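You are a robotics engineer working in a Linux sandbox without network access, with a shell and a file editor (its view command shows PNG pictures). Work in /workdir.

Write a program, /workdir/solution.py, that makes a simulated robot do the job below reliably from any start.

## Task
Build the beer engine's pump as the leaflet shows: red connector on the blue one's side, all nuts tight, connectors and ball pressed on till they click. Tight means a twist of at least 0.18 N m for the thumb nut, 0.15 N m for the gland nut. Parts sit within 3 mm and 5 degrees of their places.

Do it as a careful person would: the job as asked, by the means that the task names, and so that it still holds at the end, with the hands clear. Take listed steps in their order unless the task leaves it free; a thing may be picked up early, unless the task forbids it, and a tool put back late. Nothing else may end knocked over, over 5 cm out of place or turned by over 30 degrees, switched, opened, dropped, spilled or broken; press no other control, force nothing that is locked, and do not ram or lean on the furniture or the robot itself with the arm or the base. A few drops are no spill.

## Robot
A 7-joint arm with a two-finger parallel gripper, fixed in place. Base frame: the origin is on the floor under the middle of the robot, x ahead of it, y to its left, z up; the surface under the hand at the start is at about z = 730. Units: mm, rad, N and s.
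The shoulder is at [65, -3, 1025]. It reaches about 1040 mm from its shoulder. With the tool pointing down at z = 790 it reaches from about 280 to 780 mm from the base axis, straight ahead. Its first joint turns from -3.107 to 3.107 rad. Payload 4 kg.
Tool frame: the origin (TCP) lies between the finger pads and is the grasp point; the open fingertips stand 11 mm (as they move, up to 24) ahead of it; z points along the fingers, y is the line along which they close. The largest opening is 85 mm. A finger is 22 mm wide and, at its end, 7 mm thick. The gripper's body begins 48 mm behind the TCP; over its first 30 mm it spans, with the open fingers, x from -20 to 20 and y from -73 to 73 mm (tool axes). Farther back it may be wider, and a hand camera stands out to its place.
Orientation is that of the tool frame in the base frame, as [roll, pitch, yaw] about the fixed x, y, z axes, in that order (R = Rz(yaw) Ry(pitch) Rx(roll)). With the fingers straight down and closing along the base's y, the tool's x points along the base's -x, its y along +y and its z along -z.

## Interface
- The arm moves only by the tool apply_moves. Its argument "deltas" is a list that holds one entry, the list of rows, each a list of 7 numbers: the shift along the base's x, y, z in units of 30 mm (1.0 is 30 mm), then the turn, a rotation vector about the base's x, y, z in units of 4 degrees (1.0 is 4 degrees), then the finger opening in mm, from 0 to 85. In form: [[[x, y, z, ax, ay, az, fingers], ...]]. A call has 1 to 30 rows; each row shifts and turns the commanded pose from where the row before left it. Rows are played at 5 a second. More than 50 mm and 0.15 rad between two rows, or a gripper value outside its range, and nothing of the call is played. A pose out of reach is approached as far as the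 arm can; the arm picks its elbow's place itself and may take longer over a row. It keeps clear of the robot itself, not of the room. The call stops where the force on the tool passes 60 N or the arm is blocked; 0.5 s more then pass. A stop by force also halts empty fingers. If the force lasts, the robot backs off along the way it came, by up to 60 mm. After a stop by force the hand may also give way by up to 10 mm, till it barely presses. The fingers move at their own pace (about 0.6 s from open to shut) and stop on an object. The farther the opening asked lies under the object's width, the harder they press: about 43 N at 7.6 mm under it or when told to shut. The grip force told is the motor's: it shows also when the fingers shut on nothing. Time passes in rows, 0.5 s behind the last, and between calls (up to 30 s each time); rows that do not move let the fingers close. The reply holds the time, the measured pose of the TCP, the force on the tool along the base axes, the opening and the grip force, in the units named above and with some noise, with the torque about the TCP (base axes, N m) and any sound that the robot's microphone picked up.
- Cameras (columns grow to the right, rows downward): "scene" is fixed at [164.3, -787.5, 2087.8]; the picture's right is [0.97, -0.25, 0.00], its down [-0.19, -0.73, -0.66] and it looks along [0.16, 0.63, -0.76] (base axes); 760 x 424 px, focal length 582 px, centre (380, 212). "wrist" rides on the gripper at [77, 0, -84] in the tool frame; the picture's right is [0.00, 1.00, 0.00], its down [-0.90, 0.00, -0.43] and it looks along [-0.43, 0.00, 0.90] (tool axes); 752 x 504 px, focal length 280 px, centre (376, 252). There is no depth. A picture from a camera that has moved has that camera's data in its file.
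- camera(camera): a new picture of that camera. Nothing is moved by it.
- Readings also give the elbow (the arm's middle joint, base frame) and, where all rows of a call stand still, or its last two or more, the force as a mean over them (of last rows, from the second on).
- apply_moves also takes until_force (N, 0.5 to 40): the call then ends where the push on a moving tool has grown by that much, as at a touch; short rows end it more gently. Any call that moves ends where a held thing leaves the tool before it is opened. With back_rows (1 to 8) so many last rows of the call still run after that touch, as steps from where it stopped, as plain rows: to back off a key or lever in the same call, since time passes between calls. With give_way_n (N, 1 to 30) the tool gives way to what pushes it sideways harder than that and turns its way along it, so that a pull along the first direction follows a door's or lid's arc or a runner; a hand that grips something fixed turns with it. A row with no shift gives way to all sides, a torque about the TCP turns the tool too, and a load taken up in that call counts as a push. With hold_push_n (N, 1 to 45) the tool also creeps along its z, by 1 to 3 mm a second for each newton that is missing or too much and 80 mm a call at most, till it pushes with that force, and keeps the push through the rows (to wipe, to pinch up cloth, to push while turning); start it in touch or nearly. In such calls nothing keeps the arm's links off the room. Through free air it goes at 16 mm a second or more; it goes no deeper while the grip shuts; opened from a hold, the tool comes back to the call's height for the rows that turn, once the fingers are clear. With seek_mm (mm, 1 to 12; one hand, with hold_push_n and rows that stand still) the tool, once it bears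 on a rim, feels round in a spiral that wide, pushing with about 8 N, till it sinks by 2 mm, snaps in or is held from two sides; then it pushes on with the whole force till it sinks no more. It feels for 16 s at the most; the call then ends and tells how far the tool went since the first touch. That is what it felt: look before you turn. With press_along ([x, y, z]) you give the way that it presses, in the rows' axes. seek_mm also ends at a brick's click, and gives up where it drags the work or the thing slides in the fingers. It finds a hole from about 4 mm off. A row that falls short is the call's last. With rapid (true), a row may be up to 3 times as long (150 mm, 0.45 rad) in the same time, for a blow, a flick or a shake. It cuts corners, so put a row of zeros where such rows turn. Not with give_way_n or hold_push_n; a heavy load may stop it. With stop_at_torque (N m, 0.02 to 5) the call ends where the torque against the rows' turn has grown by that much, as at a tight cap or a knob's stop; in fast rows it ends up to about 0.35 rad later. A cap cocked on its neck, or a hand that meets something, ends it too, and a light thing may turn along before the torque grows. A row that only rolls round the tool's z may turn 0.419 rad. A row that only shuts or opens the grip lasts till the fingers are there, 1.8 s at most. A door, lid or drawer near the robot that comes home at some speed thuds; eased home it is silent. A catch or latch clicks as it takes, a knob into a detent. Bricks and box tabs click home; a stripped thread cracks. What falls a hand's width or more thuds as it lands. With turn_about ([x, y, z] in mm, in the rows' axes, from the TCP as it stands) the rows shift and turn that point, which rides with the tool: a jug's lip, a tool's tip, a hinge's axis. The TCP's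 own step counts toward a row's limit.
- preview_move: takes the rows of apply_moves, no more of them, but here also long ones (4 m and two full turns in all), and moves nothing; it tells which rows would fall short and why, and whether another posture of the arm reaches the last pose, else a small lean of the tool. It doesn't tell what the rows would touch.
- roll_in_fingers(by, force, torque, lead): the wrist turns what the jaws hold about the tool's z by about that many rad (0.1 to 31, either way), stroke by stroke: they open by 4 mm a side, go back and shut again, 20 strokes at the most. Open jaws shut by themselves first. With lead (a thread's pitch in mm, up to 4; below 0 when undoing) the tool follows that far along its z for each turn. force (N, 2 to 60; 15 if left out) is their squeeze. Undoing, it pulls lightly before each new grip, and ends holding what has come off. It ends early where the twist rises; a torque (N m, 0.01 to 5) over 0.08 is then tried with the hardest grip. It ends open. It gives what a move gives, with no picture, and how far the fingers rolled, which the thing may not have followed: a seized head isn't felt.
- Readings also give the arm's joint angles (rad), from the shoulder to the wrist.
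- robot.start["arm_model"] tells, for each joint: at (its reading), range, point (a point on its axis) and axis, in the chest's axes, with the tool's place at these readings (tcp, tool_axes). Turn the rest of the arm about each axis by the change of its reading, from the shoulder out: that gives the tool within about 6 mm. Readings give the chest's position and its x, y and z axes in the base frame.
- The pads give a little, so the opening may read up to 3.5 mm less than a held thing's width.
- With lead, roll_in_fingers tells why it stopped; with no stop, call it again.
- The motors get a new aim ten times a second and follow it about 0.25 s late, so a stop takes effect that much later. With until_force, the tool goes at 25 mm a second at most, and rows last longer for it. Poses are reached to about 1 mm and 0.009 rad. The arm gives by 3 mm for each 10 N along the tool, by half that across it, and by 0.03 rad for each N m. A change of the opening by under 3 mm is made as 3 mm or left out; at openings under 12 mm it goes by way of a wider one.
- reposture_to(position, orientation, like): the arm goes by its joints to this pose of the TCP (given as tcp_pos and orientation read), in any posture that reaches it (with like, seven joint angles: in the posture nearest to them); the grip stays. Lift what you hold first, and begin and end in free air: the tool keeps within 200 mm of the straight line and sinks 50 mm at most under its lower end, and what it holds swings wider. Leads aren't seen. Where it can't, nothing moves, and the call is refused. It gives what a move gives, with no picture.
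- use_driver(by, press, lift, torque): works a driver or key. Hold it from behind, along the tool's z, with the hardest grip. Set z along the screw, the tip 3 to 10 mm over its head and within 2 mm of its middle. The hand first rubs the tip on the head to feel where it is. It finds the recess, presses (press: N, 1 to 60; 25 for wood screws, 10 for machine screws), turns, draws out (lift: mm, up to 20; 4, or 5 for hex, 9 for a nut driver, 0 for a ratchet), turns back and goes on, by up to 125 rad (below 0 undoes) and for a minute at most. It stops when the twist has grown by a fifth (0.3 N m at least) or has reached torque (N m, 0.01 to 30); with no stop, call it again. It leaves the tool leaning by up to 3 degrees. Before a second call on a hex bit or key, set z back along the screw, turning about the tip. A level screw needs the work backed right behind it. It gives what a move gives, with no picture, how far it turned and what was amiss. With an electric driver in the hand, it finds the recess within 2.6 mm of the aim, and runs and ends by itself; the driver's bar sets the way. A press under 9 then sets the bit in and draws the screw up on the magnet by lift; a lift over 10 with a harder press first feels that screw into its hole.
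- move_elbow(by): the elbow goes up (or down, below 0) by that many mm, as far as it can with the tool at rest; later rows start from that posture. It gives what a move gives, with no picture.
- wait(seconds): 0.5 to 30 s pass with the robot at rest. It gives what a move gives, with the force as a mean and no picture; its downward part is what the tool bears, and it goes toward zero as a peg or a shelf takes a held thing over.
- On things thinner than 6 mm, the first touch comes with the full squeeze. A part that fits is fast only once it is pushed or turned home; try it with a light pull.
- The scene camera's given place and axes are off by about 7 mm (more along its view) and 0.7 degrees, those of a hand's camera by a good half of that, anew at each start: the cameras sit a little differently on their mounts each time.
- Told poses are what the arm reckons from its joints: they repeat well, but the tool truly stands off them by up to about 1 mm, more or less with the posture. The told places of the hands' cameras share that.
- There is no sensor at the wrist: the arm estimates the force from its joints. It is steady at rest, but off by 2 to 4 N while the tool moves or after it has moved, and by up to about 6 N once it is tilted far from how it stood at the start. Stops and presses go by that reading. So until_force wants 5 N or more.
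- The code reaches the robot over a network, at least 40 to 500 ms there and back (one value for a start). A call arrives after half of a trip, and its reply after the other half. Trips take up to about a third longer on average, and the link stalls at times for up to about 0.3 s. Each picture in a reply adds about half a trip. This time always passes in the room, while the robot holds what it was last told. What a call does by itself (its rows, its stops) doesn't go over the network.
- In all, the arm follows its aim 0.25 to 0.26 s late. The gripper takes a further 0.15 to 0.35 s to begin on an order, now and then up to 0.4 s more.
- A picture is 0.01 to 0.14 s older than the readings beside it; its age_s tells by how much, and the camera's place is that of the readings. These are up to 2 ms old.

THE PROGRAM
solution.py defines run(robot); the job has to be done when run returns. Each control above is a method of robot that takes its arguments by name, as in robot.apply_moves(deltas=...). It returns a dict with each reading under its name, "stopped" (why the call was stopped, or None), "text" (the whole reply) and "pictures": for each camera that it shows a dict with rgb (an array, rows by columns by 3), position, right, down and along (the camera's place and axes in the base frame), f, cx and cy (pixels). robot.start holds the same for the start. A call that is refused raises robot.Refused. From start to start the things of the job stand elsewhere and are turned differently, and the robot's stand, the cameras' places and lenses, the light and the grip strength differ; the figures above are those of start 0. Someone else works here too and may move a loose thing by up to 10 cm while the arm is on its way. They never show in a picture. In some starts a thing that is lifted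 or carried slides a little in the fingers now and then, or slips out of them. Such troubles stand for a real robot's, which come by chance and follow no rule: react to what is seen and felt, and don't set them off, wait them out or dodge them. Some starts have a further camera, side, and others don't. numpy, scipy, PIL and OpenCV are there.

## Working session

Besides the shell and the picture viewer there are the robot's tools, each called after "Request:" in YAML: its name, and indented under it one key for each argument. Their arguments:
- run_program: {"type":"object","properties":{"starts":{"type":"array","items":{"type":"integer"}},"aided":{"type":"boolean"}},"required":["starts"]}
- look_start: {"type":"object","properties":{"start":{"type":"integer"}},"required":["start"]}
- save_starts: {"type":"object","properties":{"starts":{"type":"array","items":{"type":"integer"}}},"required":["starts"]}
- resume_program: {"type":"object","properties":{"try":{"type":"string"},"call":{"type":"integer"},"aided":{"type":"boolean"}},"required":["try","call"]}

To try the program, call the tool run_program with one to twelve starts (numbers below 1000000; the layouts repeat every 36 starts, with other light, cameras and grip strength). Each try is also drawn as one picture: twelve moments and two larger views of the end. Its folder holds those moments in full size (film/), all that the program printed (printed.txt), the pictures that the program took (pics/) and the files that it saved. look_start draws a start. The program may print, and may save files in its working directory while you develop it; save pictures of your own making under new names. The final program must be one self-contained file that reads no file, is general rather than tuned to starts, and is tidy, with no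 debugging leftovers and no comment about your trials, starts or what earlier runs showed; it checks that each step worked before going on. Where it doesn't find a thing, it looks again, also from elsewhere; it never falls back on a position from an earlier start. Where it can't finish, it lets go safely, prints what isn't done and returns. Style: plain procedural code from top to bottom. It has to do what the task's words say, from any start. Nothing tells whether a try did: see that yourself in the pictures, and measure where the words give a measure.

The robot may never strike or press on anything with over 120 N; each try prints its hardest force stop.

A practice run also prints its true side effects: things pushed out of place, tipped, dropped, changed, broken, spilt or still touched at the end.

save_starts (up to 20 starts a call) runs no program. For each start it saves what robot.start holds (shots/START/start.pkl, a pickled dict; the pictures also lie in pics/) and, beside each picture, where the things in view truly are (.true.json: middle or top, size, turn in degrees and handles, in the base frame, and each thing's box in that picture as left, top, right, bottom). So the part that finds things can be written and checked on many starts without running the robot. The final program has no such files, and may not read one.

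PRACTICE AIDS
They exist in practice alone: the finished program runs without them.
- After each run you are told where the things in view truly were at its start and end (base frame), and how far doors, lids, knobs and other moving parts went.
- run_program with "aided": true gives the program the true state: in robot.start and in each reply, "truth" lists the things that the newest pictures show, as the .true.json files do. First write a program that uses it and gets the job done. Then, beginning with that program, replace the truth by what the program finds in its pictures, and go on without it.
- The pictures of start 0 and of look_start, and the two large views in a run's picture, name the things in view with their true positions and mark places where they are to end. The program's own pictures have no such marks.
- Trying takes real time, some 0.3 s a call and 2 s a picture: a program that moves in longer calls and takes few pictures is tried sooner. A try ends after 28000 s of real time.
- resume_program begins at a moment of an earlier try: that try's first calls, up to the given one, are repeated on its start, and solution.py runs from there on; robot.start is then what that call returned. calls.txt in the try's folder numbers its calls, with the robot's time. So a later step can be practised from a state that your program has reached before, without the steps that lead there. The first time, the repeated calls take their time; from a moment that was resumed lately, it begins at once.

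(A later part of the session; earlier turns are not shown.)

```bash
cd /workdir && cat src/b_shapes.py src/c_vision.py dev/vt.py dev/t1.py
```

```text
# ---------------------------------------------------------------- the shapes of the parts
# A shape is a list of pieces in the part's own frame: z along its axis, 0 at its bottom.

def rod(radius, low, high, x=0.0, y=0.0):
    return ("rod", radius, low, high, x, y)


def slab(x0, x1, y0, y1, low, high):
    return ("slab", x0, x1, y0, y1, low, high)


def rim(radius, height, x=0.0, y=0.0, facing=1):
    """A circle on a face that looks up (or down), such as the mouth of a hole."""
    return ("rim", radius, height, x, y, facing)


def globe(radius, height):
    return ("globe", radius, height)


STUDS = [(40, 40), (-40, 40), (-40, -40), (40, -40)]
INLET, OUTLET = (0, -77), (0, -40)
CONNECTOR = [rod(9.3, 0, 30), rod(7, 30, 40), rim(5, 0, facing=-1)]
SHAPES = {
    "base": [slab(-75, 75, -96, 59, 0, 5), slab(-52, 52, -52, 52, 5, 26), slab(-16, 16, -93, -52, 5, 26),
             rod(5, 26, 38, *INLET), rod(21.3, 26, 41), rim(9.5, 41)]
            + [rod(6, 26, 132, *s) for s in STUDS] + [rod(3, 132, 156, *s) for s in STUDS],
    "foot valve": [rod(8, 0, 27)],
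    "bottom seal": [rod(29, 0, 8), rim(22.5, 8)],
    "barrel": [("glass", 25.5, 0, 95, 0, 0), rim(22.5, 95)],
    "piston": [rod(21, 0, 22), rod(5, 22, 147), rod(4, 147, 159.5)],
    "flap valve": [rod(17.5, 0, 3), rod(10, 3, 12), rim(6, 12)],
    "top seal": [rod(30, 0, 9), rim(22.5, 9)],
    "top block": [slab(-52, 52, -52, 52, 8.5, 20.5), rod(12, 20.5, 35), rim(6, 35), rod(5, 20.5, 32.5, *OUTLET)]
                 + [rim(4, 20.5, *s) for s in STUDS],
    "thumb nut": [rod(13, 5, 15), rod(8, 0, 5), rim(3.3, 15)],
    "gland seal": [rod(10, 0, 9), rim(5.8, 9)],
    "gland nut": [rod(17.5, 0, 21), rim(6, 21)],
    "ball": [rod(7.5, 0, 15), globe(10.3, 22.7)],
    "blue connector": CONNECTOR,
    "red connector": CONNECTOR,
}

# ---------------------------------------------------------------- pictures

def aim_camera(view, trim):
    """Sets a view's camera: the place that was told, trimmed by a shift and a turn."""
    view["eye"] = view["told eye"] + view["told axes"] @ trim[:3]
    view["axes"] = view["told axes"] @ turn(trim[3:] / 300)
    return view


def make_view(picture, p, R, opening):
    rgb = picture["rgb"].astype(np.float32)
    light = np.log(cv2.GaussianBlur(rgb, (0, 0), 0.8) + 15)
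    gx, gy = cv2.Sobel(light, -1, 1, 0, scale=1 / 8), cv2.Sobel(light, -1, 0, 1, scale=1 / 8)
    grain = np.dstack([(gx * gx - gy * gy).sum(2), (2 * gx * gy).sum(2)])
    power = np.linalg.norm(grain, axis=2)
    floor = 8 * np.median(power[:280]) + 1e-4
    u, _, vt = np.linalg.svd(np.c_[picture["right"], picture["down"], picture["along"]])
    view = {"light": light, "rgb": cv2.GaussianBlur(rgb, (0, 0), 0.6), "grain": grain / (power + floor)[..., None],
            "floor": np.sqrt(floor), "told eye": np.array(picture["position"], float), "told axes": u @ vt,
            "f": picture["f"], "centre": np.array([picture["cx"] - 0.5, picture["cy"] - 0.5]),
            "p": p, "R": R, "opening": opening}
    return aim_camera(view, arm["trim"])


def look():
    picture = arm["robot"].camera(camera="wrist")["pictures"]["wrist"]
    return make_view(picture, arm["p"], arm["R"], arm["width"])


def project(view, points):
    local = (points - view["eye"]) @ view["axes"]
    return view["centre"] + view["f"] * local[..., :2] / np.maximum(local[..., 2:], 1)


def read(image, pixels):
    """The image's values at these pixels."""
    flat = pixels.reshape(-1, 2).astype(np.float32)
    padded = np.pad(flat, ((0, -len(flat) % 1024 or 1024), (0, 0))).reshape(-1, 1024, 2)
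    values = cv2.remap(image, padded, None, cv2.INTER_LINEAR, borderMode=cv2.BORDER_REPLICATE)
    return values.reshape(-1, *image.shape[2:])[:len(flat)].reshape(*pixels.shape[:-1], *image.shape[2:])


def hidden(points, eye, shape, slack=0.25):
    """Which points the solid pieces of a shape hide from the eye, all in the shape's frame."""
    ray = eye - points
    ray[abs(ray) < 1e-6] = 1e-6
    out = np.zeros(len(points), bool)
    for what, *size in shape:
        if what == "slab":
            a, b = (np.array(size[0::2]) + slack - points) / ray, (np.array(size[1::2]) - slack - points) / ray
            enter, leave = np.minimum(a, b).max(1), np.maximum(a, b).min(1)
        elif what in ("rod", "globe"):
            n, middle = (2, size[3:]) if what == "rod" else (3, (0, 0, size[1]))
            offset, d = points[:, :n] - middle, ray[:, :n]
            nearest = -(offset * d).sum(1) / (d * d).sum(1)
            spare = (size[0] - slack) ** 2 - ((offset + nearest[:, None] * d) ** 2).sum(1)
            half = np.sqrt(np.maximum(spare, 0) / (d * d).sum(1))
            enter, leave = nearest - half, nearest + half
            if what == "rod":
                a, b = (size[1] + slack - points[:, 2]) / ray[:, 2], (size[2] - slack - points[:, 2]) / ray[:, 2]
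                enter, leave = np.maximum(enter, np.minimum(a, b)), np.minimum(leave, np.maximum(a, b))
        else:
            continue
        out |= np.maximum(enter, 0) < np.minimum(leave, 1)
    return out


def in_sight(view, points):
    """Which points lie in the picture and not behind the fingers."""
    pixels = project(view, points)
    rows, columns = view["light"].shape[:2]
    seen = (pixels > 6).all(1) & (pixels < [columns - 7, rows - 7]).all(1) & ((points - view["eye"]) @ view["axes"][:, 2] > 20)
    low = np.flatnonzero(seen & (pixels[:, 1] > 0.5 * rows))
    t, h = finger_reach(view["opening"]), view["opening"] / 2
    hand = [slab(-22, 22, -45, 45, -80, -46)]
    for x, y0, y1, z0, z1 in ((12.5, h - 1, h + 9, t - 38, t + 1.5), (12.5, h + 2, h + 17, t - 40, t - 4),
                              (22, h + 1, h + 30, t - 55, t - 33), (22, 5, h + 42, -80, t - 46)):
        hand += [slab(-x, x, y0, y1, z0, z1), slab(-x, x, -y1, -y0, z0, z1)]
    seen[low] = ~hidden((points[low] - view["p"]) @ view["R"], (view["eye"] - view["p"]) @ view["R"], hand)
    return seen


def outline(shape, eye, gap):
    """Points about gap apart on the edges of a shape that the eye can see, and the edges' directions."""
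    points, along = [], []

    def circle(middle, radius, axes=np.eye(3)):
        a = np.linspace(0, 2 * np.pi, max(8, int(2 * np.pi * radius / gap)), endpoint=False)
        points.append(middle + radius * np.c_[np.cos(a), np.sin(a), 0 * a] @ axes)
        along.append(np.c_[-np.sin(a), np.cos(a), 0 * a] @ axes)

    def line(a, b):
        n = int(np.linalg.norm(b - a) / gap)
        points.append(a + (b - a) * (np.arange(n)[:, None] + 0.5) / max(n, 1))
        along.append(np.tile((b - a) / np.linalg.norm(b - a), (n, 1)))

    for what, *size in shape:
        if what == "slab":
            corners = np.array([[x, y, z] for x in size[0:2] for y in size[2:4] for z in size[4:6]], float)
            for i in range(8):
                for bit in (1, 2, 4):
                    if not i & bit:
                        line(corners[i], corners[i | bit])
        elif what == "rim":
            if (eye[2] - size[1]) * size[4] > 0.2 * np.linalg.norm(eye - [*size[2:4], size[1]]):
                circle(np.array([*size[2:4], size[1]]), size[0])
        elif what == "globe":
            middle = np.array([0, 0, size[1]])
            share = (size[0] / np.linalg.norm(eye - middle)) ** 2
            circle(middle + (eye - middle) * share, size[0] * np.sqrt(1 - share), np.linalg.svd([eye - middle])[2][[1, 2, 0]])
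        else:
            radius, low, high, x, y = size
            circle(np.array([x, y, low]), radius)
            circle(np.array([x, y, high]), radius)
            away = np.hypot(eye[0] - x, eye[1] - y)
            for side in (1, -1) if away > radius + 0.1 * abs(eye[2] - high) else ():
                edge = [x, y, 0] + radius * heading(np.arctan2(eye[1] - y, eye[0] - x) + side * np.arccos(radius / away))
                line(edge + UP * low, edge + UP * high)
    points, along = np.vstack(points), np.vstack(along)
    ray = (eye - points) / np.linalg.norm(eye - points, axis=1, keepdims=True)
    keep = ~hidden(points, eye, shape) & (abs((ray * along).sum(1)) < 0.97)
    return points[keep], along[keep]


def edges_in(view, shape, p, R, screens=(), gap=2.5):
    """The edge points of a placed shape that show in a view; screens are other placed shapes."""
    points, along = outline(shape, (view["eye"] - p) @ R, gap * np.linalg.norm(view["eye"] - p) / view["f"])
    placed = points @ R.T + p
    keep = in_sight(view, placed)
    for other, q, Q in screens:
        keep &= ~hidden((placed - q) @ Q, (view["eye"] - q) @ Q, other, -1.0)
    return points[keep], along[keep]


def across(view, points, along):
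    """The pixels of edge points, and the unit vectors across the edges there."""
    pixels = project(view, points)
    step = project(view, points + 0.1 * along) - pixels
    return pixels, step[..., ::-1] * [1, -1] / (np.linalg.norm(step, axis=-1, keepdims=True) + 1e-9)


def nearest_edges(view, pixels, normals, reach):
    """How far along each normal the picture's likeliest edge lies, and how plain it is (0 to 1)."""
    steps = np.arange(-2 * reach - 1.5, 2 * reach + 1.6, 0.5)
    lines = pixels[:, None] + steps[:, None] * normals[:, None]
    sideways = (normals[:, ::-1] * [1, -1])[:, None]
    colour = sum(read(view["rgb"], lines + s * sideways) for s in (-1.2, 0, 1.2)) / 3
    slope = np.linalg.norm(colour[:, 2:] - colour[:, :-2], axis=2)
    plain = slope / (colour[:, 1:-1].mean(2) + 15) / view["floor"]
    peak = (slope[:, 1:-1] >= slope[:, 2:]) & (slope[:, 1:-1] > slope[:, :-2])
    worth = peak * plain[:, 1:-1] / (plain[:, 1:-1] + 2) * np.exp(-0.5 * (steps[2:-2] / reach) ** 2)
    i, best = np.arange(len(pixels)), worth.argmax(1) + 1
    before, top, after = slope[i, best - 1], slope[i, best], slope[i, best + 1]
    offset = steps[best + 1] + 0.25 * np.clip((after - before) / (2 * top - before - after + 1e-6), -1, 1)
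    return offset, peak.any(1) * plain[i, best] ** 2 / (plain[i, best] ** 2 + 1)


def fit(shape, p, R, views, slack, screens=(), reaches=(4, 2, 1.2, 1), trim=False):
    """Moves a shape till its edges lie on those of the pictures.

    slack tells how far it may be off: along x, y, z (mm) and about them (rad); 0 holds it.
    With trim, the camera's mount is corrected as well.
    Gives the pose, and the share of the shape's edges that the pictures bear out."""
    slack = np.r_[slack, [8] * 3, [4] * 3] if trim else np.array(slack, float)
    free = np.flatnonzero(slack)
    x, share = np.zeros(len(free)), 0.0

    def placed(x):
        change = np.zeros(len(slack))
        change[free] = x * slack[free]
        for view in views if trim else ():
            aim_camera(view, arm["trim"] + change[6:])
        return p + change[:3], turn(change[3:6]) @ R, change[6:]

    def misses(x):
        q, Q, _ = placed(x)
        return np.concatenate([((project(view, points @ Q.T + q) - found) * normals).sum(1)
                               for view, points, normals, found, _ in matches])

    for reach in reaches:
        q, Q, _ = placed(x)
        matches = []
        for view in views:
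            points, along = edges_in(view, shape, q, Q, screens)
            if len(points) > 5:
                pixels, normals = across(view, points @ Q.T + q, along @ Q.T)
                offset, plain = nearest_edges(view, pixels, normals, reach)
                matches.append((view, points, normals, pixels + offset[:, None] * normals, plain))
        if not matches:
            return p, R, 0.0
        plain = np.concatenate([match[4] for match in matches])
        for _ in range(3):
            miss = misses(x)
            slopes = np.array([(misses(x + 1e-3 * e) - miss) / 1e-3 for e in np.eye(len(x))]).reshape(len(x), len(miss))
            weight = plain / (1 + (miss / (0.6 * reach)) ** 2) / (0.6 + reach) ** 2
            x = x - np.linalg.solve((slopes * weight) @ slopes.T + np.eye(len(x)), (slopes * weight) @ miss + x)
        share = float(np.mean(plain * np.exp(-0.5 * (misses(x) / 0.9) ** 2)))
    q, Q, change = placed(x)
    if trim:
        arm["trim"] = arm["trim"] + change
    return q, Q, share
import sys,os,json,glob,pickle,time,re; sys.path.insert(0,'/workdir/dev')
import numpy as np,cv2
from util import load,sheet
for f in sorted(glob.glob('/workdir/src/[a-d]_*.py')): exec(compile(open(f).read(),f,'exec'),globals())
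np.set_printoptions(precision=2,suppress=True,linewidth=170)
arm['trim']=np.zeros(6)
NAME={'pump base':'base','pump barrel':'barrel','rod ball':'ball','inlet connector':'blue connector','outlet connector':'red connector'}
def runlog(d):
    L=json.load(open(d+'/log.json'))['log']; f=[x for x in sorted(glob.glob(d+'/pics/*.png'),key=lambda x:int(os.path.basename(x).split('_')[0])) if not os.path.basename(x).startswith('000')]
    f=f[-len(L):]; return [dict(file=a,tag=l[0],cam=l[1],p=np.array(l[2]),R=Rotation.from_euler('xyz',l[3]).as_matrix(),w=l[4],truth=l[6] if len(l)>6 else None) for a,l in zip(f,L)]
def V(e): return make_view(load(e['file']),e['p'],e['R'],e['w'])
def truepose(t):
    n=NAME.get(t['name'],t['name']); y=np.radians(t['yaw']); c=np.array(t['centre'])
    if n=='base': return np.array([*c[:2],730])+about_z(y)@[0,18.5,0],about_z(y)
    if t['tilt']>60:
        R=about_z(y)@turn([np.radians(t['tilt']),0,0]); return c-R[:,2]*t['size'][2]/2,R
    return np.array([*c[:2],(t['foot_top_z'][0]+t['foot_top_z'][1]-t['size'][2])/2]),about_z(y)
def alltruth(L):
    T={}
    for e in L:
        for t in e['truth'] or []: T.setdefault((NAME.get(t['name'],t['name']),tuple(t['centre']) if t['name']=='thumb nut' else 0),t)
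    return [(k[0],t) for k,t in T.items()]
def draw(view,items,S=4,pad=10,size=None,tag='',gamma=.75):
    P=[];
    for shape,p,R in items:
        pts,_=edges_in(view,shape,p,R,gap=2.5); P.append(project(view,pts@R.T+p))
    A=np.vstack(P)
    if len(A)==0: A=np.array([[376,252.]])
    lo=np.maximum(A.min(0)-pad,0).astype(int); hi=np.minimum(A.max(0)+pad,[752,504]).astype(int)
    if size: S=size/(hi-lo).max()
    im=(255*(view['rgb'][lo[1]:hi[1],lo[0]:hi[0]]/255)**gamma).clip(0,255).astype(np.uint8); im=cv2.resize(im,None,fx=S,fy=S,interpolation=cv2.INTER_CUBIC)
    for u in (A-lo+.5)*S-.5: cv2.circle(im,(int(u[0]*16),int(u[1]*16)),14,(255,0,255),-1,cv2.LINE_AA,4)
    cv2.putText(im,tag,(2,11),0,.4,(255,255,0)); return im
from vt import *
import cal0
out={}
for d in sorted(glob.glob('runs/016_*')):
    L=runlog(d); T=dict(alltruth(L)); p0,R0=truepose(T['base']); arm['trim']=np.zeros(6)
    B=[V(e) for e in L if e['tag']=='base']; t=time.time()
    p,R,s=fit(SHAPES['base'],p0,R0,B,[10,10,0,0,0,.1],reaches=(8,6,4,3,2,1.5,1.2,1),trim=True)
    print(d,len(B),arm['trim'],p-p0,'%.2f %.2f'%(np.degrees(wrap(np.arctan2(R[1,0],R[0,0])-np.arctan2(R0[1,0],R0[0,0]))),s),'%.1fs'%(time.time()-t))
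    P=[load(e['file']) for e in L if e['tag']=='base']+[load(e['file']) for e in L if e['tag'].endswith('look')][:4]
    try: x=cal0.calibrate(P,7,False); print('     texture         ',x)
    except Exception as e: print(e)
    out[d]=(arm['trim'],p,R)
pickle.dump(out,open('dev/trim016.pkl','wb'))
```

```bash
cd /workdir && cat dev/x_mech2.py dev/x_collect.py
```

```text
import sys,json
# radius, height, fingertip height, opening before, grip, width held, side offset
PARTS = {
 "foot valve": (8,27,17,32,0,16,0), "bottom seal": (29,8,2.5,18,0,9,25.7), "pump barrel": (25.5,95,65,70,0,51,0),
 "piston": (21,160,122,34,0,10,0), "flap valve": (17.5,12,4.5,36,15,17,0), "top seal": (30,9,2.5,18,0,10,26),
 "top block": (74,35,24,44,0,24,0), "thumb nut": (13,15,6,44,0,26,0), "gland seal": (10,9,2,36,17,19,0),
 "gland nut": (17.5,21,8,52,0,35,0), "rod ball": (17,21,3,40,0,20,0), "inlet connector": (21,19,2,38,0,19,0), "outlet connector": (21,19,2,38,0,19,0)}
def kind(n): return n.rstrip(' 0123456789')
def sh(tag):
    r=arm['reply']; extra=[l for l in r['text'].split('\n') if l.split(':')[0] not in ('time','tcp_pos','orientation','wrist_force','moment','gripper_width','grip_force','joint angles','elbow','chest position','chest axes','truth','mean force','joints allow a turn about the tool\'s z of')]
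    print('%-22s t=%.0f'%(tag,r['time']),np.round(arm['p']-[*pump['p'][:2],TABLE],1),'aim-p',np.round(arm['aim p']-arm['p'],1),'F',r['wrist_force'],'M',r['moment'],'w',r['gripper_width'],r['grip_force'],'q3 %.2f q7 %.2f'%(r['joint angles'][2],r['joint angles'][6]),str(extra)[:400] if extra else '')
LOG=[]
def truth(r):
    for t in r.get('truth',[]):
        n=t['name']; c=np.array([*t['centre'][:2],t['foot_top_z'][0]])
        if n=='pump base':
            y=np.radians(t['yaw']); pump['p']=np.array([*c[:2],TABLE])+about_z(y)@[0,18.5,0]; pump['yaw']=y; continue
        if kind(n) not in PARTS: print('OTHER',t) if n not in room else 0; room[n]=t; continue
        if n=='thumb nut':
            ks=[k for k in things if kind(k)==n]; d=[np.linalg.norm(things[k]['p']-c) for k in ks]
            if arm.get('busy','').startswith(n) and (not d or min(d)>3): n=arm['busy']
            else: n=ks[int(np.argmin(d))] if d and (min(d)<15 or len(ks)==4) else f'thumb nut {len(ks)+1}'
        things.setdefault(n,{}).update(p=c,yaw=np.radians(t['yaw']),tilt=t['tilt'],t=t)
def pic(tag,cam='wrist'):
    r=arm['robot'].camera(camera=cam); truth(r); LOG.append((tag,cam,arm['reply']['tcp_pos'],arm['reply']['orientation'],arm['width'],[*pump['p'],pump['yaw']],r.get('truth'))); json.dump(dict(log=LOG),open('log.json','w')); return r
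def rel(n):
    t=things[n]['t']; d=about_z(-pump['yaw'])@(np.array(t['centre'])-pump['p'])
    print('   TRUE',n,np.round(d[:2],1),'z',np.array(t['foot_top_z'])-TABLE,'size',t['size'],'tilt',t['tilt'],'yaw rel',round(t['yaw']-np.degrees(pump['yaw'])),'base',np.round(pump['p'][:2],1),round(np.degrees(pump['yaw'])))
def on_pump(x,y,h): return pump['p']+about_z(pump['yaw'])@[x,y,h]
STUDS=[(40,40),(-40,40),(-40,-40),(40,-40)]
def pump_columns():
    d=pump['fitted']; y=pump['yaw']
    C=[column(on_pump(0,-18.5,0),5,0,(75,78),y),column(pump['p'],26,0,(52,52),y),column(on_pump(0,-72,0),26,0,(16,21),y),column(on_pump(0,-77,0),38,5),column(pump['p'],41,21.3)]
    for s in STUDS: C+=[column(on_pump(*s,0),132,6),column(on_pump(*s,0),156,3)]
    if 'pump barrel' in d: C.append(column(pump['p'],129,25.5))
    if 'piston' in d: C.append(column(pump['p'],200,5))
    if 'top block' in d: C+=[column(pump['p'],144,0,(52,52),y),column(pump['p'],157,12),column(on_pump(0,-40,0),157,5)]
    for i,s in enumerate(STUDS):
        if i<sum(kind(k)=='thumb nut' for k in d): C.append(column(on_pump(*s,0),159,13))
    if 'gland nut' in d: C.append(column(pump['p'],172,17.5))
    if 'rod ball' in d: C.append(column(pump['p'],225,10.5))
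    if 'inlet connector' in d: C.append(column(on_pump(0,-77,0),66,9.5))
    if 'outlet connector' in d: C.append(column(on_pump(0,-40,0),186,9.5))
    return C
def obstacles(but=None):
    C=pump_columns()
    for n,t in things.items():
        if n in pump['fitted'] or n==but or n==arm.get('held'): continue
        r,h=PARTS[kind(n)][:2]
        if t.get('upright'): r,h=10.5,40
        if n=='piston': C+=[column(t['p'],14,21),column(t['p'],160,5)]
        elif n=='top block': C+=[column(t['p'],23,0,(52,52),t['yaw']),column(t['p'],35,45)]
        else: C.append(column(t['p'],h,r))
    return C
def hold_for(n,lean,side=1,tip=None):
    r,h,t,op,g,w,off=PARTS[kind(n)]; t=t if tip is None else tip
    x=-np.clip(lean/0.3,-1,1)*6.6
    up=np.array([np.sin(lean),0,-np.cos(lean)])
    return np.array([x,side*off,finger_reach(w)])-up*(t+(11-abs(x))*abs(np.sin(lean)))
def best_yaw(X,hold,lean,opening,cols,yaws,want,rise=30,enough=12):
    best=None
    for a in yaws:
        R=hand_axes(a,lean); p=X-R@hold
        if joints_for(p,R) is None or joints_for(p+UP*rise,R) is None: continue
        g=hand_gap(p,R,opening,cols); sc=min(g,enough)-1.0*abs(wrap(a-want))
        if best is None or sc>best[0]: best=(sc,g,a)
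    return best
ALL=np.radians(np.arange(0,360,10))
def load_points(n,hold,lean):
    r,h=PARTS[kind(n)][:2]; Rp=hand_axes(0,lean).T
    return np.array([hold+Rp@[r*np.cos(a),r*np.sin(a),0] for a in np.linspace(0,6.28,24)]+[hold])
def pick(n,lean=0.0,side=1,yaws=ALL,tip=None):
    r,h,t,op,g,w,off=PARTS[kind(n)]; hold=hold_for(n,lean,side,tip); arm['busy']=n
    for _ in range(3):
        X=things[n]['p'].copy(); X[2]=TABLE
        b=best_yaw(X,hold,lean,op,obstacles(n),yaws,bearing(X))
        if b is None or b[1]<2: raise Trouble('no grasp for '+n+str(b))
        R=hand_axes(b[2],lean); p=X-R@hold
        travel(p+UP*(h-(t if tip is None else tip)+25 if n!='piston' else 55),R,op); pic(n+' above')
        if np.linalg.norm(things[n]['p'][:2]-X[:2])<3: break
        print('MOVED',n)
    move(p+UP*3,step=15); settle(p+UP*3,R); shift(-UP*3)
    if g: set_grip(g+7); sh('pre')
    set_grip(g); sh('first'); pause(); sh(n+' grip gap %.0f'%b[1])
    arm['held']=n; arm['hold']=hold; arm['lean']=lean; arm['load']=load_points(n,hold,lean); arm['part yaw']=things[n]['yaw']-b[2]
    shift(UP*20,step=8); sh(' lifted'); pic(n+' held')
def put_down(X,a):
    n=arm['held']; R=hand_axes(a,arm['lean']); p=X-R@arm['hold']
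    travel(p+UP*20,R,load=arm['load']); move(p+UP*3,step=10); shift(-UP*3,step=2); sh(' put down'); set_grip(PARTS[kind(n)][3]); arm['held']=None; things[n]['p']=X
    shift(UP*(PARTS[kind(n)][1]-PARTS[kind(n)][2]+25)); pic(n+' staged'); print('   staged',X,things[n]['t'])
def free_spot(n,near):
    C=obstacles(n); best=None; hull=room['hull']
    for r in range(330,660,20):
        for a in np.arange(-1.2,2,20/r):
            X=polar(a,r,TABLE)
            if cv2.pointPolygonTest(hull,(float(X[0]),float(X[1])),True)<0: continue
            g=min(gap_to(X[None],[c])-0.35*(c[2]-TABLE) for c in C)-PARTS[kind(n)][0]
            sc=min(g,40)-np.linalg.norm(X-near)/60
            if best is None or sc>best[0]: best=(sc,g,X)
    return best[2]
def fetch(n):
    X=things[n]['p']; lim=690 if n!='piston' else 660
    if distance_out(X)<lim: return
    for lean in (0.2,0.35,0.5,0.62,0.74,0.85):
        b=best_yaw(X,hold_for(n,lean),lean,PARTS[kind(n)][3],obstacles(n),bearing(X)+np.radians([0,-10,10,-20,20]),bearing(X),rise=60 if n!='piston' else 90)
        if b and b[1]>4: break
    print('FETCH',n,distance_out(X),lean,b)
    pick(n,lean,yaws=[b[2]]); Y=free_spot(n,X)
    b=best_yaw(Y,arm['hold'],lean,PARTS[kind(n)][3],obstacles(n),bearing(Y)+np.radians([0,-10,10,-20,20]),bearing(Y))
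    put_down(Y,b[2])
def carry(X,yaws,tag,opening=None):
    n=arm['held']; cols=obstacles()
    b=best_yaw(X[0],arm['hold'],arm['lean'],opening or PARTS[kind(n)][3],cols,yaws,bearing(X[0]),rise=X[1])
    print('  carry',n,b)
    R=hand_axes(b[2],arm['lean']); p=X[0]-R@arm['hold']; travel(p+UP*X[1],R,load=arm['load']); sh(' over'); pic(n+' over'); rel(n)
    return R
def bottom(): return (arm['p']+arm['R']@arm['hold'])[2]-TABLE
def to(R,xy,h,fine=True):
    p=on_pump(*xy,h)-R@arm['hold']; move(p,R,step=15)
    if fine: settle(p,R,arm['hold'])
def down(h,f=8,step=3):
    shift(-UP*(bottom()-h),step=step,until_force=f); sh(' down to %.0f: %.1f'%(h,bottom()))
def release(op,rise=60):
    n=arm['held']; set_grip(op); sh(' released'); pic(n+' released'); rel(n); arm['held']=None; pump['fitted'].append(n); shift(UP*rise); pic(n+' after'); rel(n)
def square(): return pump['yaw']+np.arange(4)*np.pi/2
def s_foot():
    n='foot valve'; fetch(n); pick(n); R=carry((on_pump(0,0,23),140),square(),n); to(R,(0,0),44); pic('foot near'); rel(n); down(15); release(26,130)
def s_bseal():
    n='bottom seal'; fetch(n); pick(n); R=carry((on_pump(0,0,38),130),square(),n); to(R,(0,0),45); pic('bseal near'); rel(n); down(30); release(16,130)
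def s_barrel():
    n='pump barrel'; fetch(n); pick(n); R=carry((on_pump(0,0,32),135),square(),n); to(R,(0,0),45); pic('barrel near'); rel(n); down(20,10); release(62,80)
def s_piston():
    n='piston'; fetch(n); pick(n); R=carry((on_pump(0,0,42),125),square(),n); to(R,(0,0),133); pic('piston near'); rel(n); down(100,10); down(25,10,5); release(30,60)
def s_flap():
    n='flap valve'; fetch(n); pick(n); R=carry((on_pump(0,0,145),70),square(),n); c=about_z(-pump['yaw'])@(things['piston']['p']-pump['p']); top=things['piston']['t']['foot_top_z'][1]-TABLE
    to(R,c[:2],top+4); pic('flap near'); rel(n); down(top-55,6); release(30,70)
def s_tseal():
    n='top seal'; fetch(n); best=None
    for lean in (0.6,0.7,0.8):
        for side in (1,-1):
            b=best_yaw(on_pump(0,0,123),hold_for(n,lean,side),lean,16,[c for c in pump_columns() if c[3]!=25.5],ALL,bearing(pump['p']),rise=95); print(lean,side,b)
            if b and (best is None or b[1]-lean*10>best[0]): best=(b[1]-lean*10,lean,side,b[2])
    pick(n,best[1],best[2]); R=carry((on_pump(0,0,123),95),[best[3]],n); to(R,(0,0),133); pic('tseal near'); rel(n); down(115,6); release(16,90)
def s_block():
    n='top block'; fetch(n); pick(n,yaws=things[n]['yaw']+np.arange(4)*np.pi/2); top=things['piston']['t']['foot_top_z'][1]-TABLE
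    R=carry((on_pump(0,0,122),top+12-122),[pump['yaw']-arm['part yaw']],n); c=about_z(-pump['yaw'])@(things['piston']['p']-pump['p'])
    to(R,c[:2],top+4); pic('block near'); rel(n); down(top-30); to(R,(0,0),152); pic('block near2'); rel(n); down(110,10); release(40,70)
def screw(n,tq):
    for k in range(4):
        note(arm['robot'].roll_in_fingers(by=31,force=15,torque=tq,lead=1.0),True); arm['grip']=arm['width']; sh(' roll'); pic(n+' rolled'); rel(n)
        if 'twist' in arm['reply']['text'] or arm['reply']['stopped']: break
def s_nut(i):
    n=f'thumb nut {i+1}'; fetch(n); pick(n); s=STUDS[i]; a=pump['yaw']+np.arctan2(s[1],s[0])
    R=carry((on_pump(*s,144),30),[a,a+np.pi],n,34); to(R,s,160); pic('nut near'); rel(n); down(140,6); pic('nut on'); rel(n); screw(n,0.25); release(40,70)

def s_gseal():
    n='gland seal'; fetch(n); pick(n); R=carry((on_pump(0,0,158),55),ALL,n); c=about_z(-pump['yaw'])@(things['piston']['p']-pump['p'])
    to(R,c[:2],204); pic('gseal near'); rel(n); down(150,6); release(30,60)
def s_gnut():
    n='gland nut'; fetch(n); pick(n); R=carry((on_pump(0,0,150),65),ALL,n); c=about_z(-pump['yaw'])@(things['piston']['p']-pump['p'])
    to(R,c[:2],204); pic('gnut near'); rel(n); down(140,6); pic('gnut on'); rel(n); screw(n,0.25); release(50,60)
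def stand(n):
    L=40 if 'conn' in n else 33; op=38; w=19 if 'conn' in n else 20
    def lying_hold(lean):
        up=np.array([np.sin(lean),0,-np.cos(lean)]); fw=np.array([np.cos(lean),0,np.sin(lean)])
        pad=np.array([-11*np.sign(lean)*0.3,0,finger_reach(w)-5.0-1.5*np.cos(lean)]) 
        return pad,fw
    for k in range(3):
        X=things[n]['p'].copy(); X[2]=TABLE+w/2; top=things[n]['yaw']-np.pi/2; arm['busy']=n
        lean=0.9; off=6 if 'conn' in n else 6.2   # grasp point toward the top end
        G=X+heading(top)*off; pad,fw=lying_hold(lean); R=hand_axes(top+np.pi,lean); p=G-R@pad
        ok=joints_for(p,R) is not None and joints_for(p+UP*40,R) is not None; g=hand_gap(p,R,op,obstacles(n)); print('stand',n,X,ok,g)
        if ok and g>5:
            travel(p+UP*35,R,op); pic(n+' above'); move(p+UP*3,step=15); settle(p+UP*3,R); shift(-UP*3); set_grip(0); sh('grip'); arm['held']=n
            arm['hold']=pad+fw*(L/2+off); arm['lean']=lean-np.pi/2; arm['load']=arm['hold'][None]; shift(UP*70,step=15); pic(n+' held')
            Y=free_spot(n,X); b=best_yaw(Y,arm['hold'],arm['lean'],op,obstacles(n),ALL,bearing(Y)+np.pi); print(Y,b)
            R=hand_axes(b[2],arm['lean']); p=Y-R@arm['hold']; travel(p+UP*25,R,load=arm['load']); pic(n+' upright'); print(things[n]['t']); move(p+UP*5,step=10); down(-3,6,2); set_grip(op); arm['held']=None; shift(UP*50); pic(n+' stood'); print(things[n]['t'])
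            things[n]['upright']=True; return
        for lean in (0,0.3,0.5,0.7):
            pad,fw=lying_hold(lean); best=None
            for a in (top,top+np.pi):
                R=hand_axes(a,lean); p=X-R@pad
                if joints_for(p,R) is not None and joints_for(p+UP*40,R) is not None: best=(a,R,p)
            if best: break
        a,R,p=best; travel(p+UP*35,R,op); pic(n+' above'); move(p+UP*3,step=15); settle(p+UP*3,R); shift(-UP*3); set_grip(0); sh('grip'); arm['held']=n; shift(UP*20)
        Y=free_spot(n,polar(bearing(X),600,TABLE))+UP*w/2; R=hand_axes(bearing(Y)+np.pi+(a-top)+(0.9 if abs(a-top)<1 else 0),lean); p=Y-R@pad
        travel(p+UP*20,R); move(p,step=5); set_grip(op); arm['held']=None; shift(UP*50); pic(n+' turned'); print(things[n]['t'])
def press_on(n,xy,h,yaws,lean=0.0):
    stand(n); L=40 if 'conn' in n else 33
    PARTS[n]=(10,L,L-20,38,0,19,0); pick(n,lean); R=carry((on_pump(*xy,h-12),40),yaws,n,30); to(R,xy,h+4); pic(n+' near'); rel(n); down(h-16,8,2); pic(n+' on'); rel(n)
    for f in (15,25,35):
        play([(arm['aim p'],arm['aim R'])]*6,hold_push_n=f,press_along=[0,0,-1]); sh('press %d: %.1f'%(f,bottom())); pic(n+' pressed'); rel(n)
    release(32,50)
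def run(robot):
    sys.stdout=open('out.txt','w',buffering=1); np.set_printoptions(precision=2,suppress=True)
    arm['robot']=robot; note(robot.start,True); arm['grip']=50.0; pump['fitted']=['foot valve','bottom seal','pump barrel','piston','flap valve','top seal','top block','thumb nut 1']
    things['thumb nut 1']=dict(p=np.array([527,10,874.])); pump['p']=np.array([502,-39.5,730]); pump['yaw']=np.radians(19)
    move([*arm['p'][:2],1060]); a=bearing(pump['p'])
    for da in (0,-.6):
        travel(polar(a+da,500,1060),hand_axes(a+da,.44)); pic('survey'); sh('survey')
    pic('scene','scene')
    print(sorted(things)); room['hull']=cv2.convexHull(np.array([t['p'][:2] for t in things.values()]+[[350,300],[600,300]],np.float32))
    try:
        s_gseal(); s_gnut()
        press_on('inlet connector',(0,-77),38,[pump['yaw']-np.pi/2],-0.2)
        press_on('outlet connector',(0,-40),157,[pump['yaw']-np.pi/2,pump['yaw']+np.pi/2])
        press_on('rod ball',(about_z(-pump['yaw'])@(things['piston']['p']-pump['p']))[:2],200,square())
    except Exception as e:
        import traceback; traceback.print_exc(file=sys.stdout)
import sys,json
# radius, height, fingertip height, opening before, grip, width held, side offset
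PARTS = {
 "foot valve": (8,27,17,32,0,16,0), "bottom seal": (29,8,2.5,18,0,9,25.7), "pump barrel": (25.5,95,65,70,0,51,0),
 "piston": (21,160,122,34,0,10,0), "flap valve": (17.5,12,4.5,36,15,17,0), "top seal": (30,9,2.5,18,0,10,26),
 "top block": (74,35,24,44,0,24,0), "thumb nut": (13,15,6,44,0,26,0), "gland seal": (10,9,2,36,17,19,0),
 "gland nut": (17.5,21,8,52,0,35,0), "rod ball": (17,21,3,40,0,20,0), "inlet connector": (21,19,2,38,0,19,0), "outlet connector": (21,19,2,38,0,19,0)}
def kind(n): return n.rstrip(' 0123456789')
def sh(tag):
    r=arm['reply']; extra=[l for l in r['text'].split('\n') if l.split(':')[0] not in ('time','tcp_pos','orientation','wrist_force','moment','gripper_width','grip_force','joint angles','elbow','chest position','chest axes','truth','mean force','joints allow a turn about the tool\'s z of')]
    print('%-22s t=%.0f'%(tag,r['time']),np.round(arm['p']-[*pump['p'][:2],TABLE],1),'aim-p',np.round(arm['aim p']-arm['p'],1),'F',r['wrist_force'],'M',r['moment'],'w',r['gripper_width'],r['grip_force'],'q3 %.2f q7 %.2f'%(r['joint angles'][2],r['joint angles'][6]),str(extra)[:400] if extra else '')
LOG=[]
def truth(r):
    for t in r.get('truth',[]):
        n=t['name']; c=np.array([*t['centre'][:2],t['foot_top_z'][0]])
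        if n=='pump base':
            y=np.radians(t['yaw']); pump['p']=np.array([*c[:2],TABLE])+about_z(y)@[0,18.5,0]; pump['yaw']=y; continue
        if kind(n) not in PARTS: print('OTHER',t) if n not in room else 0; room[n]=t; continue
        if n=='thumb nut':
            ks=[k for k in things if kind(k)==n]; d=[np.linalg.norm(things[k]['p']-c) for k in ks]
            if arm.get('busy','').startswith(n) and (not d or min(d)>3): n=arm['busy']
            else: n=ks[int(np.argmin(d))] if d and (min(d)<15 or len(ks)==4) else f'thumb nut {len(ks)+1}'
        things.setdefault(n,{}).update(p=c,yaw=np.radians(t['yaw']),tilt=t['tilt'],t=t)
def pic(tag,cam='wrist'):
    r=arm['robot'].camera(camera=cam); truth(r); LOG.append((tag,cam,arm['reply']['tcp_pos'],arm['reply']['orientation'],arm['width'],[*pump['p'],pump['yaw']],r.get('truth'))); json.dump(dict(log=LOG),open('log.json','w')); return r
def rel(n):
    t=things[n]['t']; d=about_z(-pump['yaw'])@(np.array(t['centre'])-pump['p'])
    print('   TRUE',n,np.round(d[:2],1),'z',np.array(t['foot_top_z'])-TABLE,'size',t['size'],'tilt',t['tilt'],'yaw rel',round(t['yaw']-np.degrees(pump['yaw'])),'base',np.round(pump['p'][:2],1),round(np.degrees(pump['yaw'])))
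def on_pump(x,y,h): return pump['p']+about_z(pump['yaw'])@[x,y,h]
STUDS=[(40,40),(-40,40),(-40,-40),(40,-40)]
def pump_columns():
    d=pump['fitted']; y=pump['yaw']
    C=[column(on_pump(0,-18.5,0),5,0,(75,78),y),column(pump['p'],26,0,(52,52),y),column(on_pump(0,-72,0),26,0,(16,21),y),column(on_pump(0,-77,0),38,5),column(pump['p'],41,21.3)]
    for s in STUDS: C+=[column(on_pump(*s,0),132,6),column(on_pump(*s,0),156,3)]
    if 'pump barrel' in d: C.append(column(pump['p'],129,25.5))
    if 'piston' in d: C.append(column(pump['p'],200,5))
    if 'top block' in d: C+=[column(pump['p'],144,0,(52,52),y),column(pump['p'],157,12),column(on_pump(0,-40,0),157,5)]
    for i,s in enumerate(STUDS):
        if i<sum(kind(k)=='thumb nut' for k in d): C.append(column(on_pump(*s,0),159,13))
    if 'gland nut' in d: C.append(column(pump['p'],172,17.5))
    if 'rod ball' in d: C.append(column(pump['p'],225,10.5))
    if 'inlet connector' in d: C.append(column(on_pump(0,-77,0),66,9.5))
    if 'outlet connector' in d: C.append(column(on_pump(0,-40,0),186,9.5))
    return C
def obstacles(but=None):
    C=pump_columns()+leaf()
    for n,t in things.items():
        if n in pump['fitted'] or n==but or n==arm.get('held'): continue
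        r,h=PARTS[kind(n)][:2]
        if t.get('upright'): r,h=10.5,40
        if n=='piston': C+=[column(t['p'],14,21),column(t['p'],160,5)]
        elif n=='top block': C+=[column(t['p'],23,0,(52,52),t['yaw']),column(t['p'],35,45)]
        else: C.append(column(t['p'],h,r))
    return C
def hold_for(n,lean,side=1,tip=None):
    r,h,t,op,g,w,off=PARTS[kind(n)]; t=t if tip is None else tip
    x=-np.clip(lean/0.3,-1,1)*6.6
    up=np.array([np.sin(lean),0,-np.cos(lean)])
    return np.array([x,side*off,finger_reach(w)])-up*(t+(11-abs(x))*abs(np.sin(lean)))
def best_yaw(X,hold,lean,opening,cols,yaws,want,rise=30,enough=12):
    best=None
    for a in yaws:
        R=hand_axes(a,lean); p=X-R@hold
        if not (reachable(p,R) and reachable(p+UP*rise,R)): continue
        g=hand_gap(p,R,opening,cols); sc=min(g,enough)-1.0*abs(wrap(a-want))
        if best is None or sc>best[0]: best=(sc,g,a)
    return best
ALL=np.radians(np.arange(0,360,10))

def leaf():
    t=room.get('leaflet')
    if not t: return []
    y=np.radians(t['yaw']); n=about_z(y)@[0,1,0]; c=np.array(t['centre'])
    if n@(c-SHOULDER)<0: n=-n
    e=c-n*96.5
    return [column(e+n*(d+100),2*d+30,0,(210,100),y) for d in range(0,135,15)]
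def load_points(): return np.zeros((0,3))
def view(target,dist,yaw,lean,row=190):
    R=hand_axes(yaw,lean); a=np.radians(25.6)+np.arctan((row-252)/280); ray=R@[-np.sin(a),0,np.cos(a)]
    p=target-ray*dist-R@[77,0,-84]; return drawn_in(p,R,p[2]),R
def run(robot):
    sys.stdout=open('out.txt','w',buffering=1); np.set_printoptions(precision=2,suppress=True)
    arm['robot']=robot; note(robot.start,True); arm['grip']=85.0; pump['fitted']=[]; truth(robot.start)
    move([*arm['p'][:2],1090])
    print(change_posture(polar(-.45,420,1090),hand_axes(-.45,.3)))
    for a in (-.45,0,.45,.9,1.35):
        travel(polar(a,400,1040),hand_axes(a,.5)); pic('first')
    b=bearing(pump['p'])
    try:
        for da,lean,d in ((0,0,300),(1.57,0,280),(2.7,0,330),(-1.57,0,280),(-2.6,0,400),(-.7,.5,380),(0.7,.5,300)):
            p,R=view(pump['p']+UP*40,d,b+da,lean)
            if p[2]<TABLE+205: p=drawn_in(p,R,TABLE+205)
            if not reachable(p,R): print('unreach',da); continue
            travel(p,R); pic('base')
        for r,das in ((300,(-1.0,-.35,.35,1.0)),(490,(.9,.45,0,-.45,-.9)),(680,(-.7,-.35,0,.35,.7))):
            for da in das: travel(polar(b+da,r,990),hand_axes(b+da,.3)); pic('survey')
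        for n in sorted(things,key=lambda n:-bearing(things[n]['p'])):
            X=things[n]['p'].copy(); X[2]=TABLE; r,h,t,op,g,w,off=PARTS[kind(n)]; arm['busy']=n
            for lean in (0,0.2,0.35,0.5,0.62,0.74,0.85):
                hold=hold_for(n,lean); bb=best_yaw(X,hold,lean,op,obstacles(n),ALL if lean==0 else bearing(X)+np.radians([0,-10,10,-20,20]),bearing(X),rise=60)
                if bb and bb[1]>4: break
            else: print('no grasp',n); continue
            R=hand_axes(bb[2],lean); p=X-R@hold; print(n,distance_out(X),lean,bb)
            travel(drawn_in(p,R,p[2]+130),R,op); pic(n+' look')
            if np.linalg.norm(things[n]['p'][:2]-X[:2])>3: print('MOVED',n); continue
            q=drawn_in(p,R,p[2]+min(h-t,40)+20); move(q); pic(n+' hover')
            if np.linalg.norm(things[n]['p'][:2]-X[:2])>3: print('MOVED late',n)
    except Exception as e:
        import traceback; traceback.print_exc(file=sys.stdout)
```

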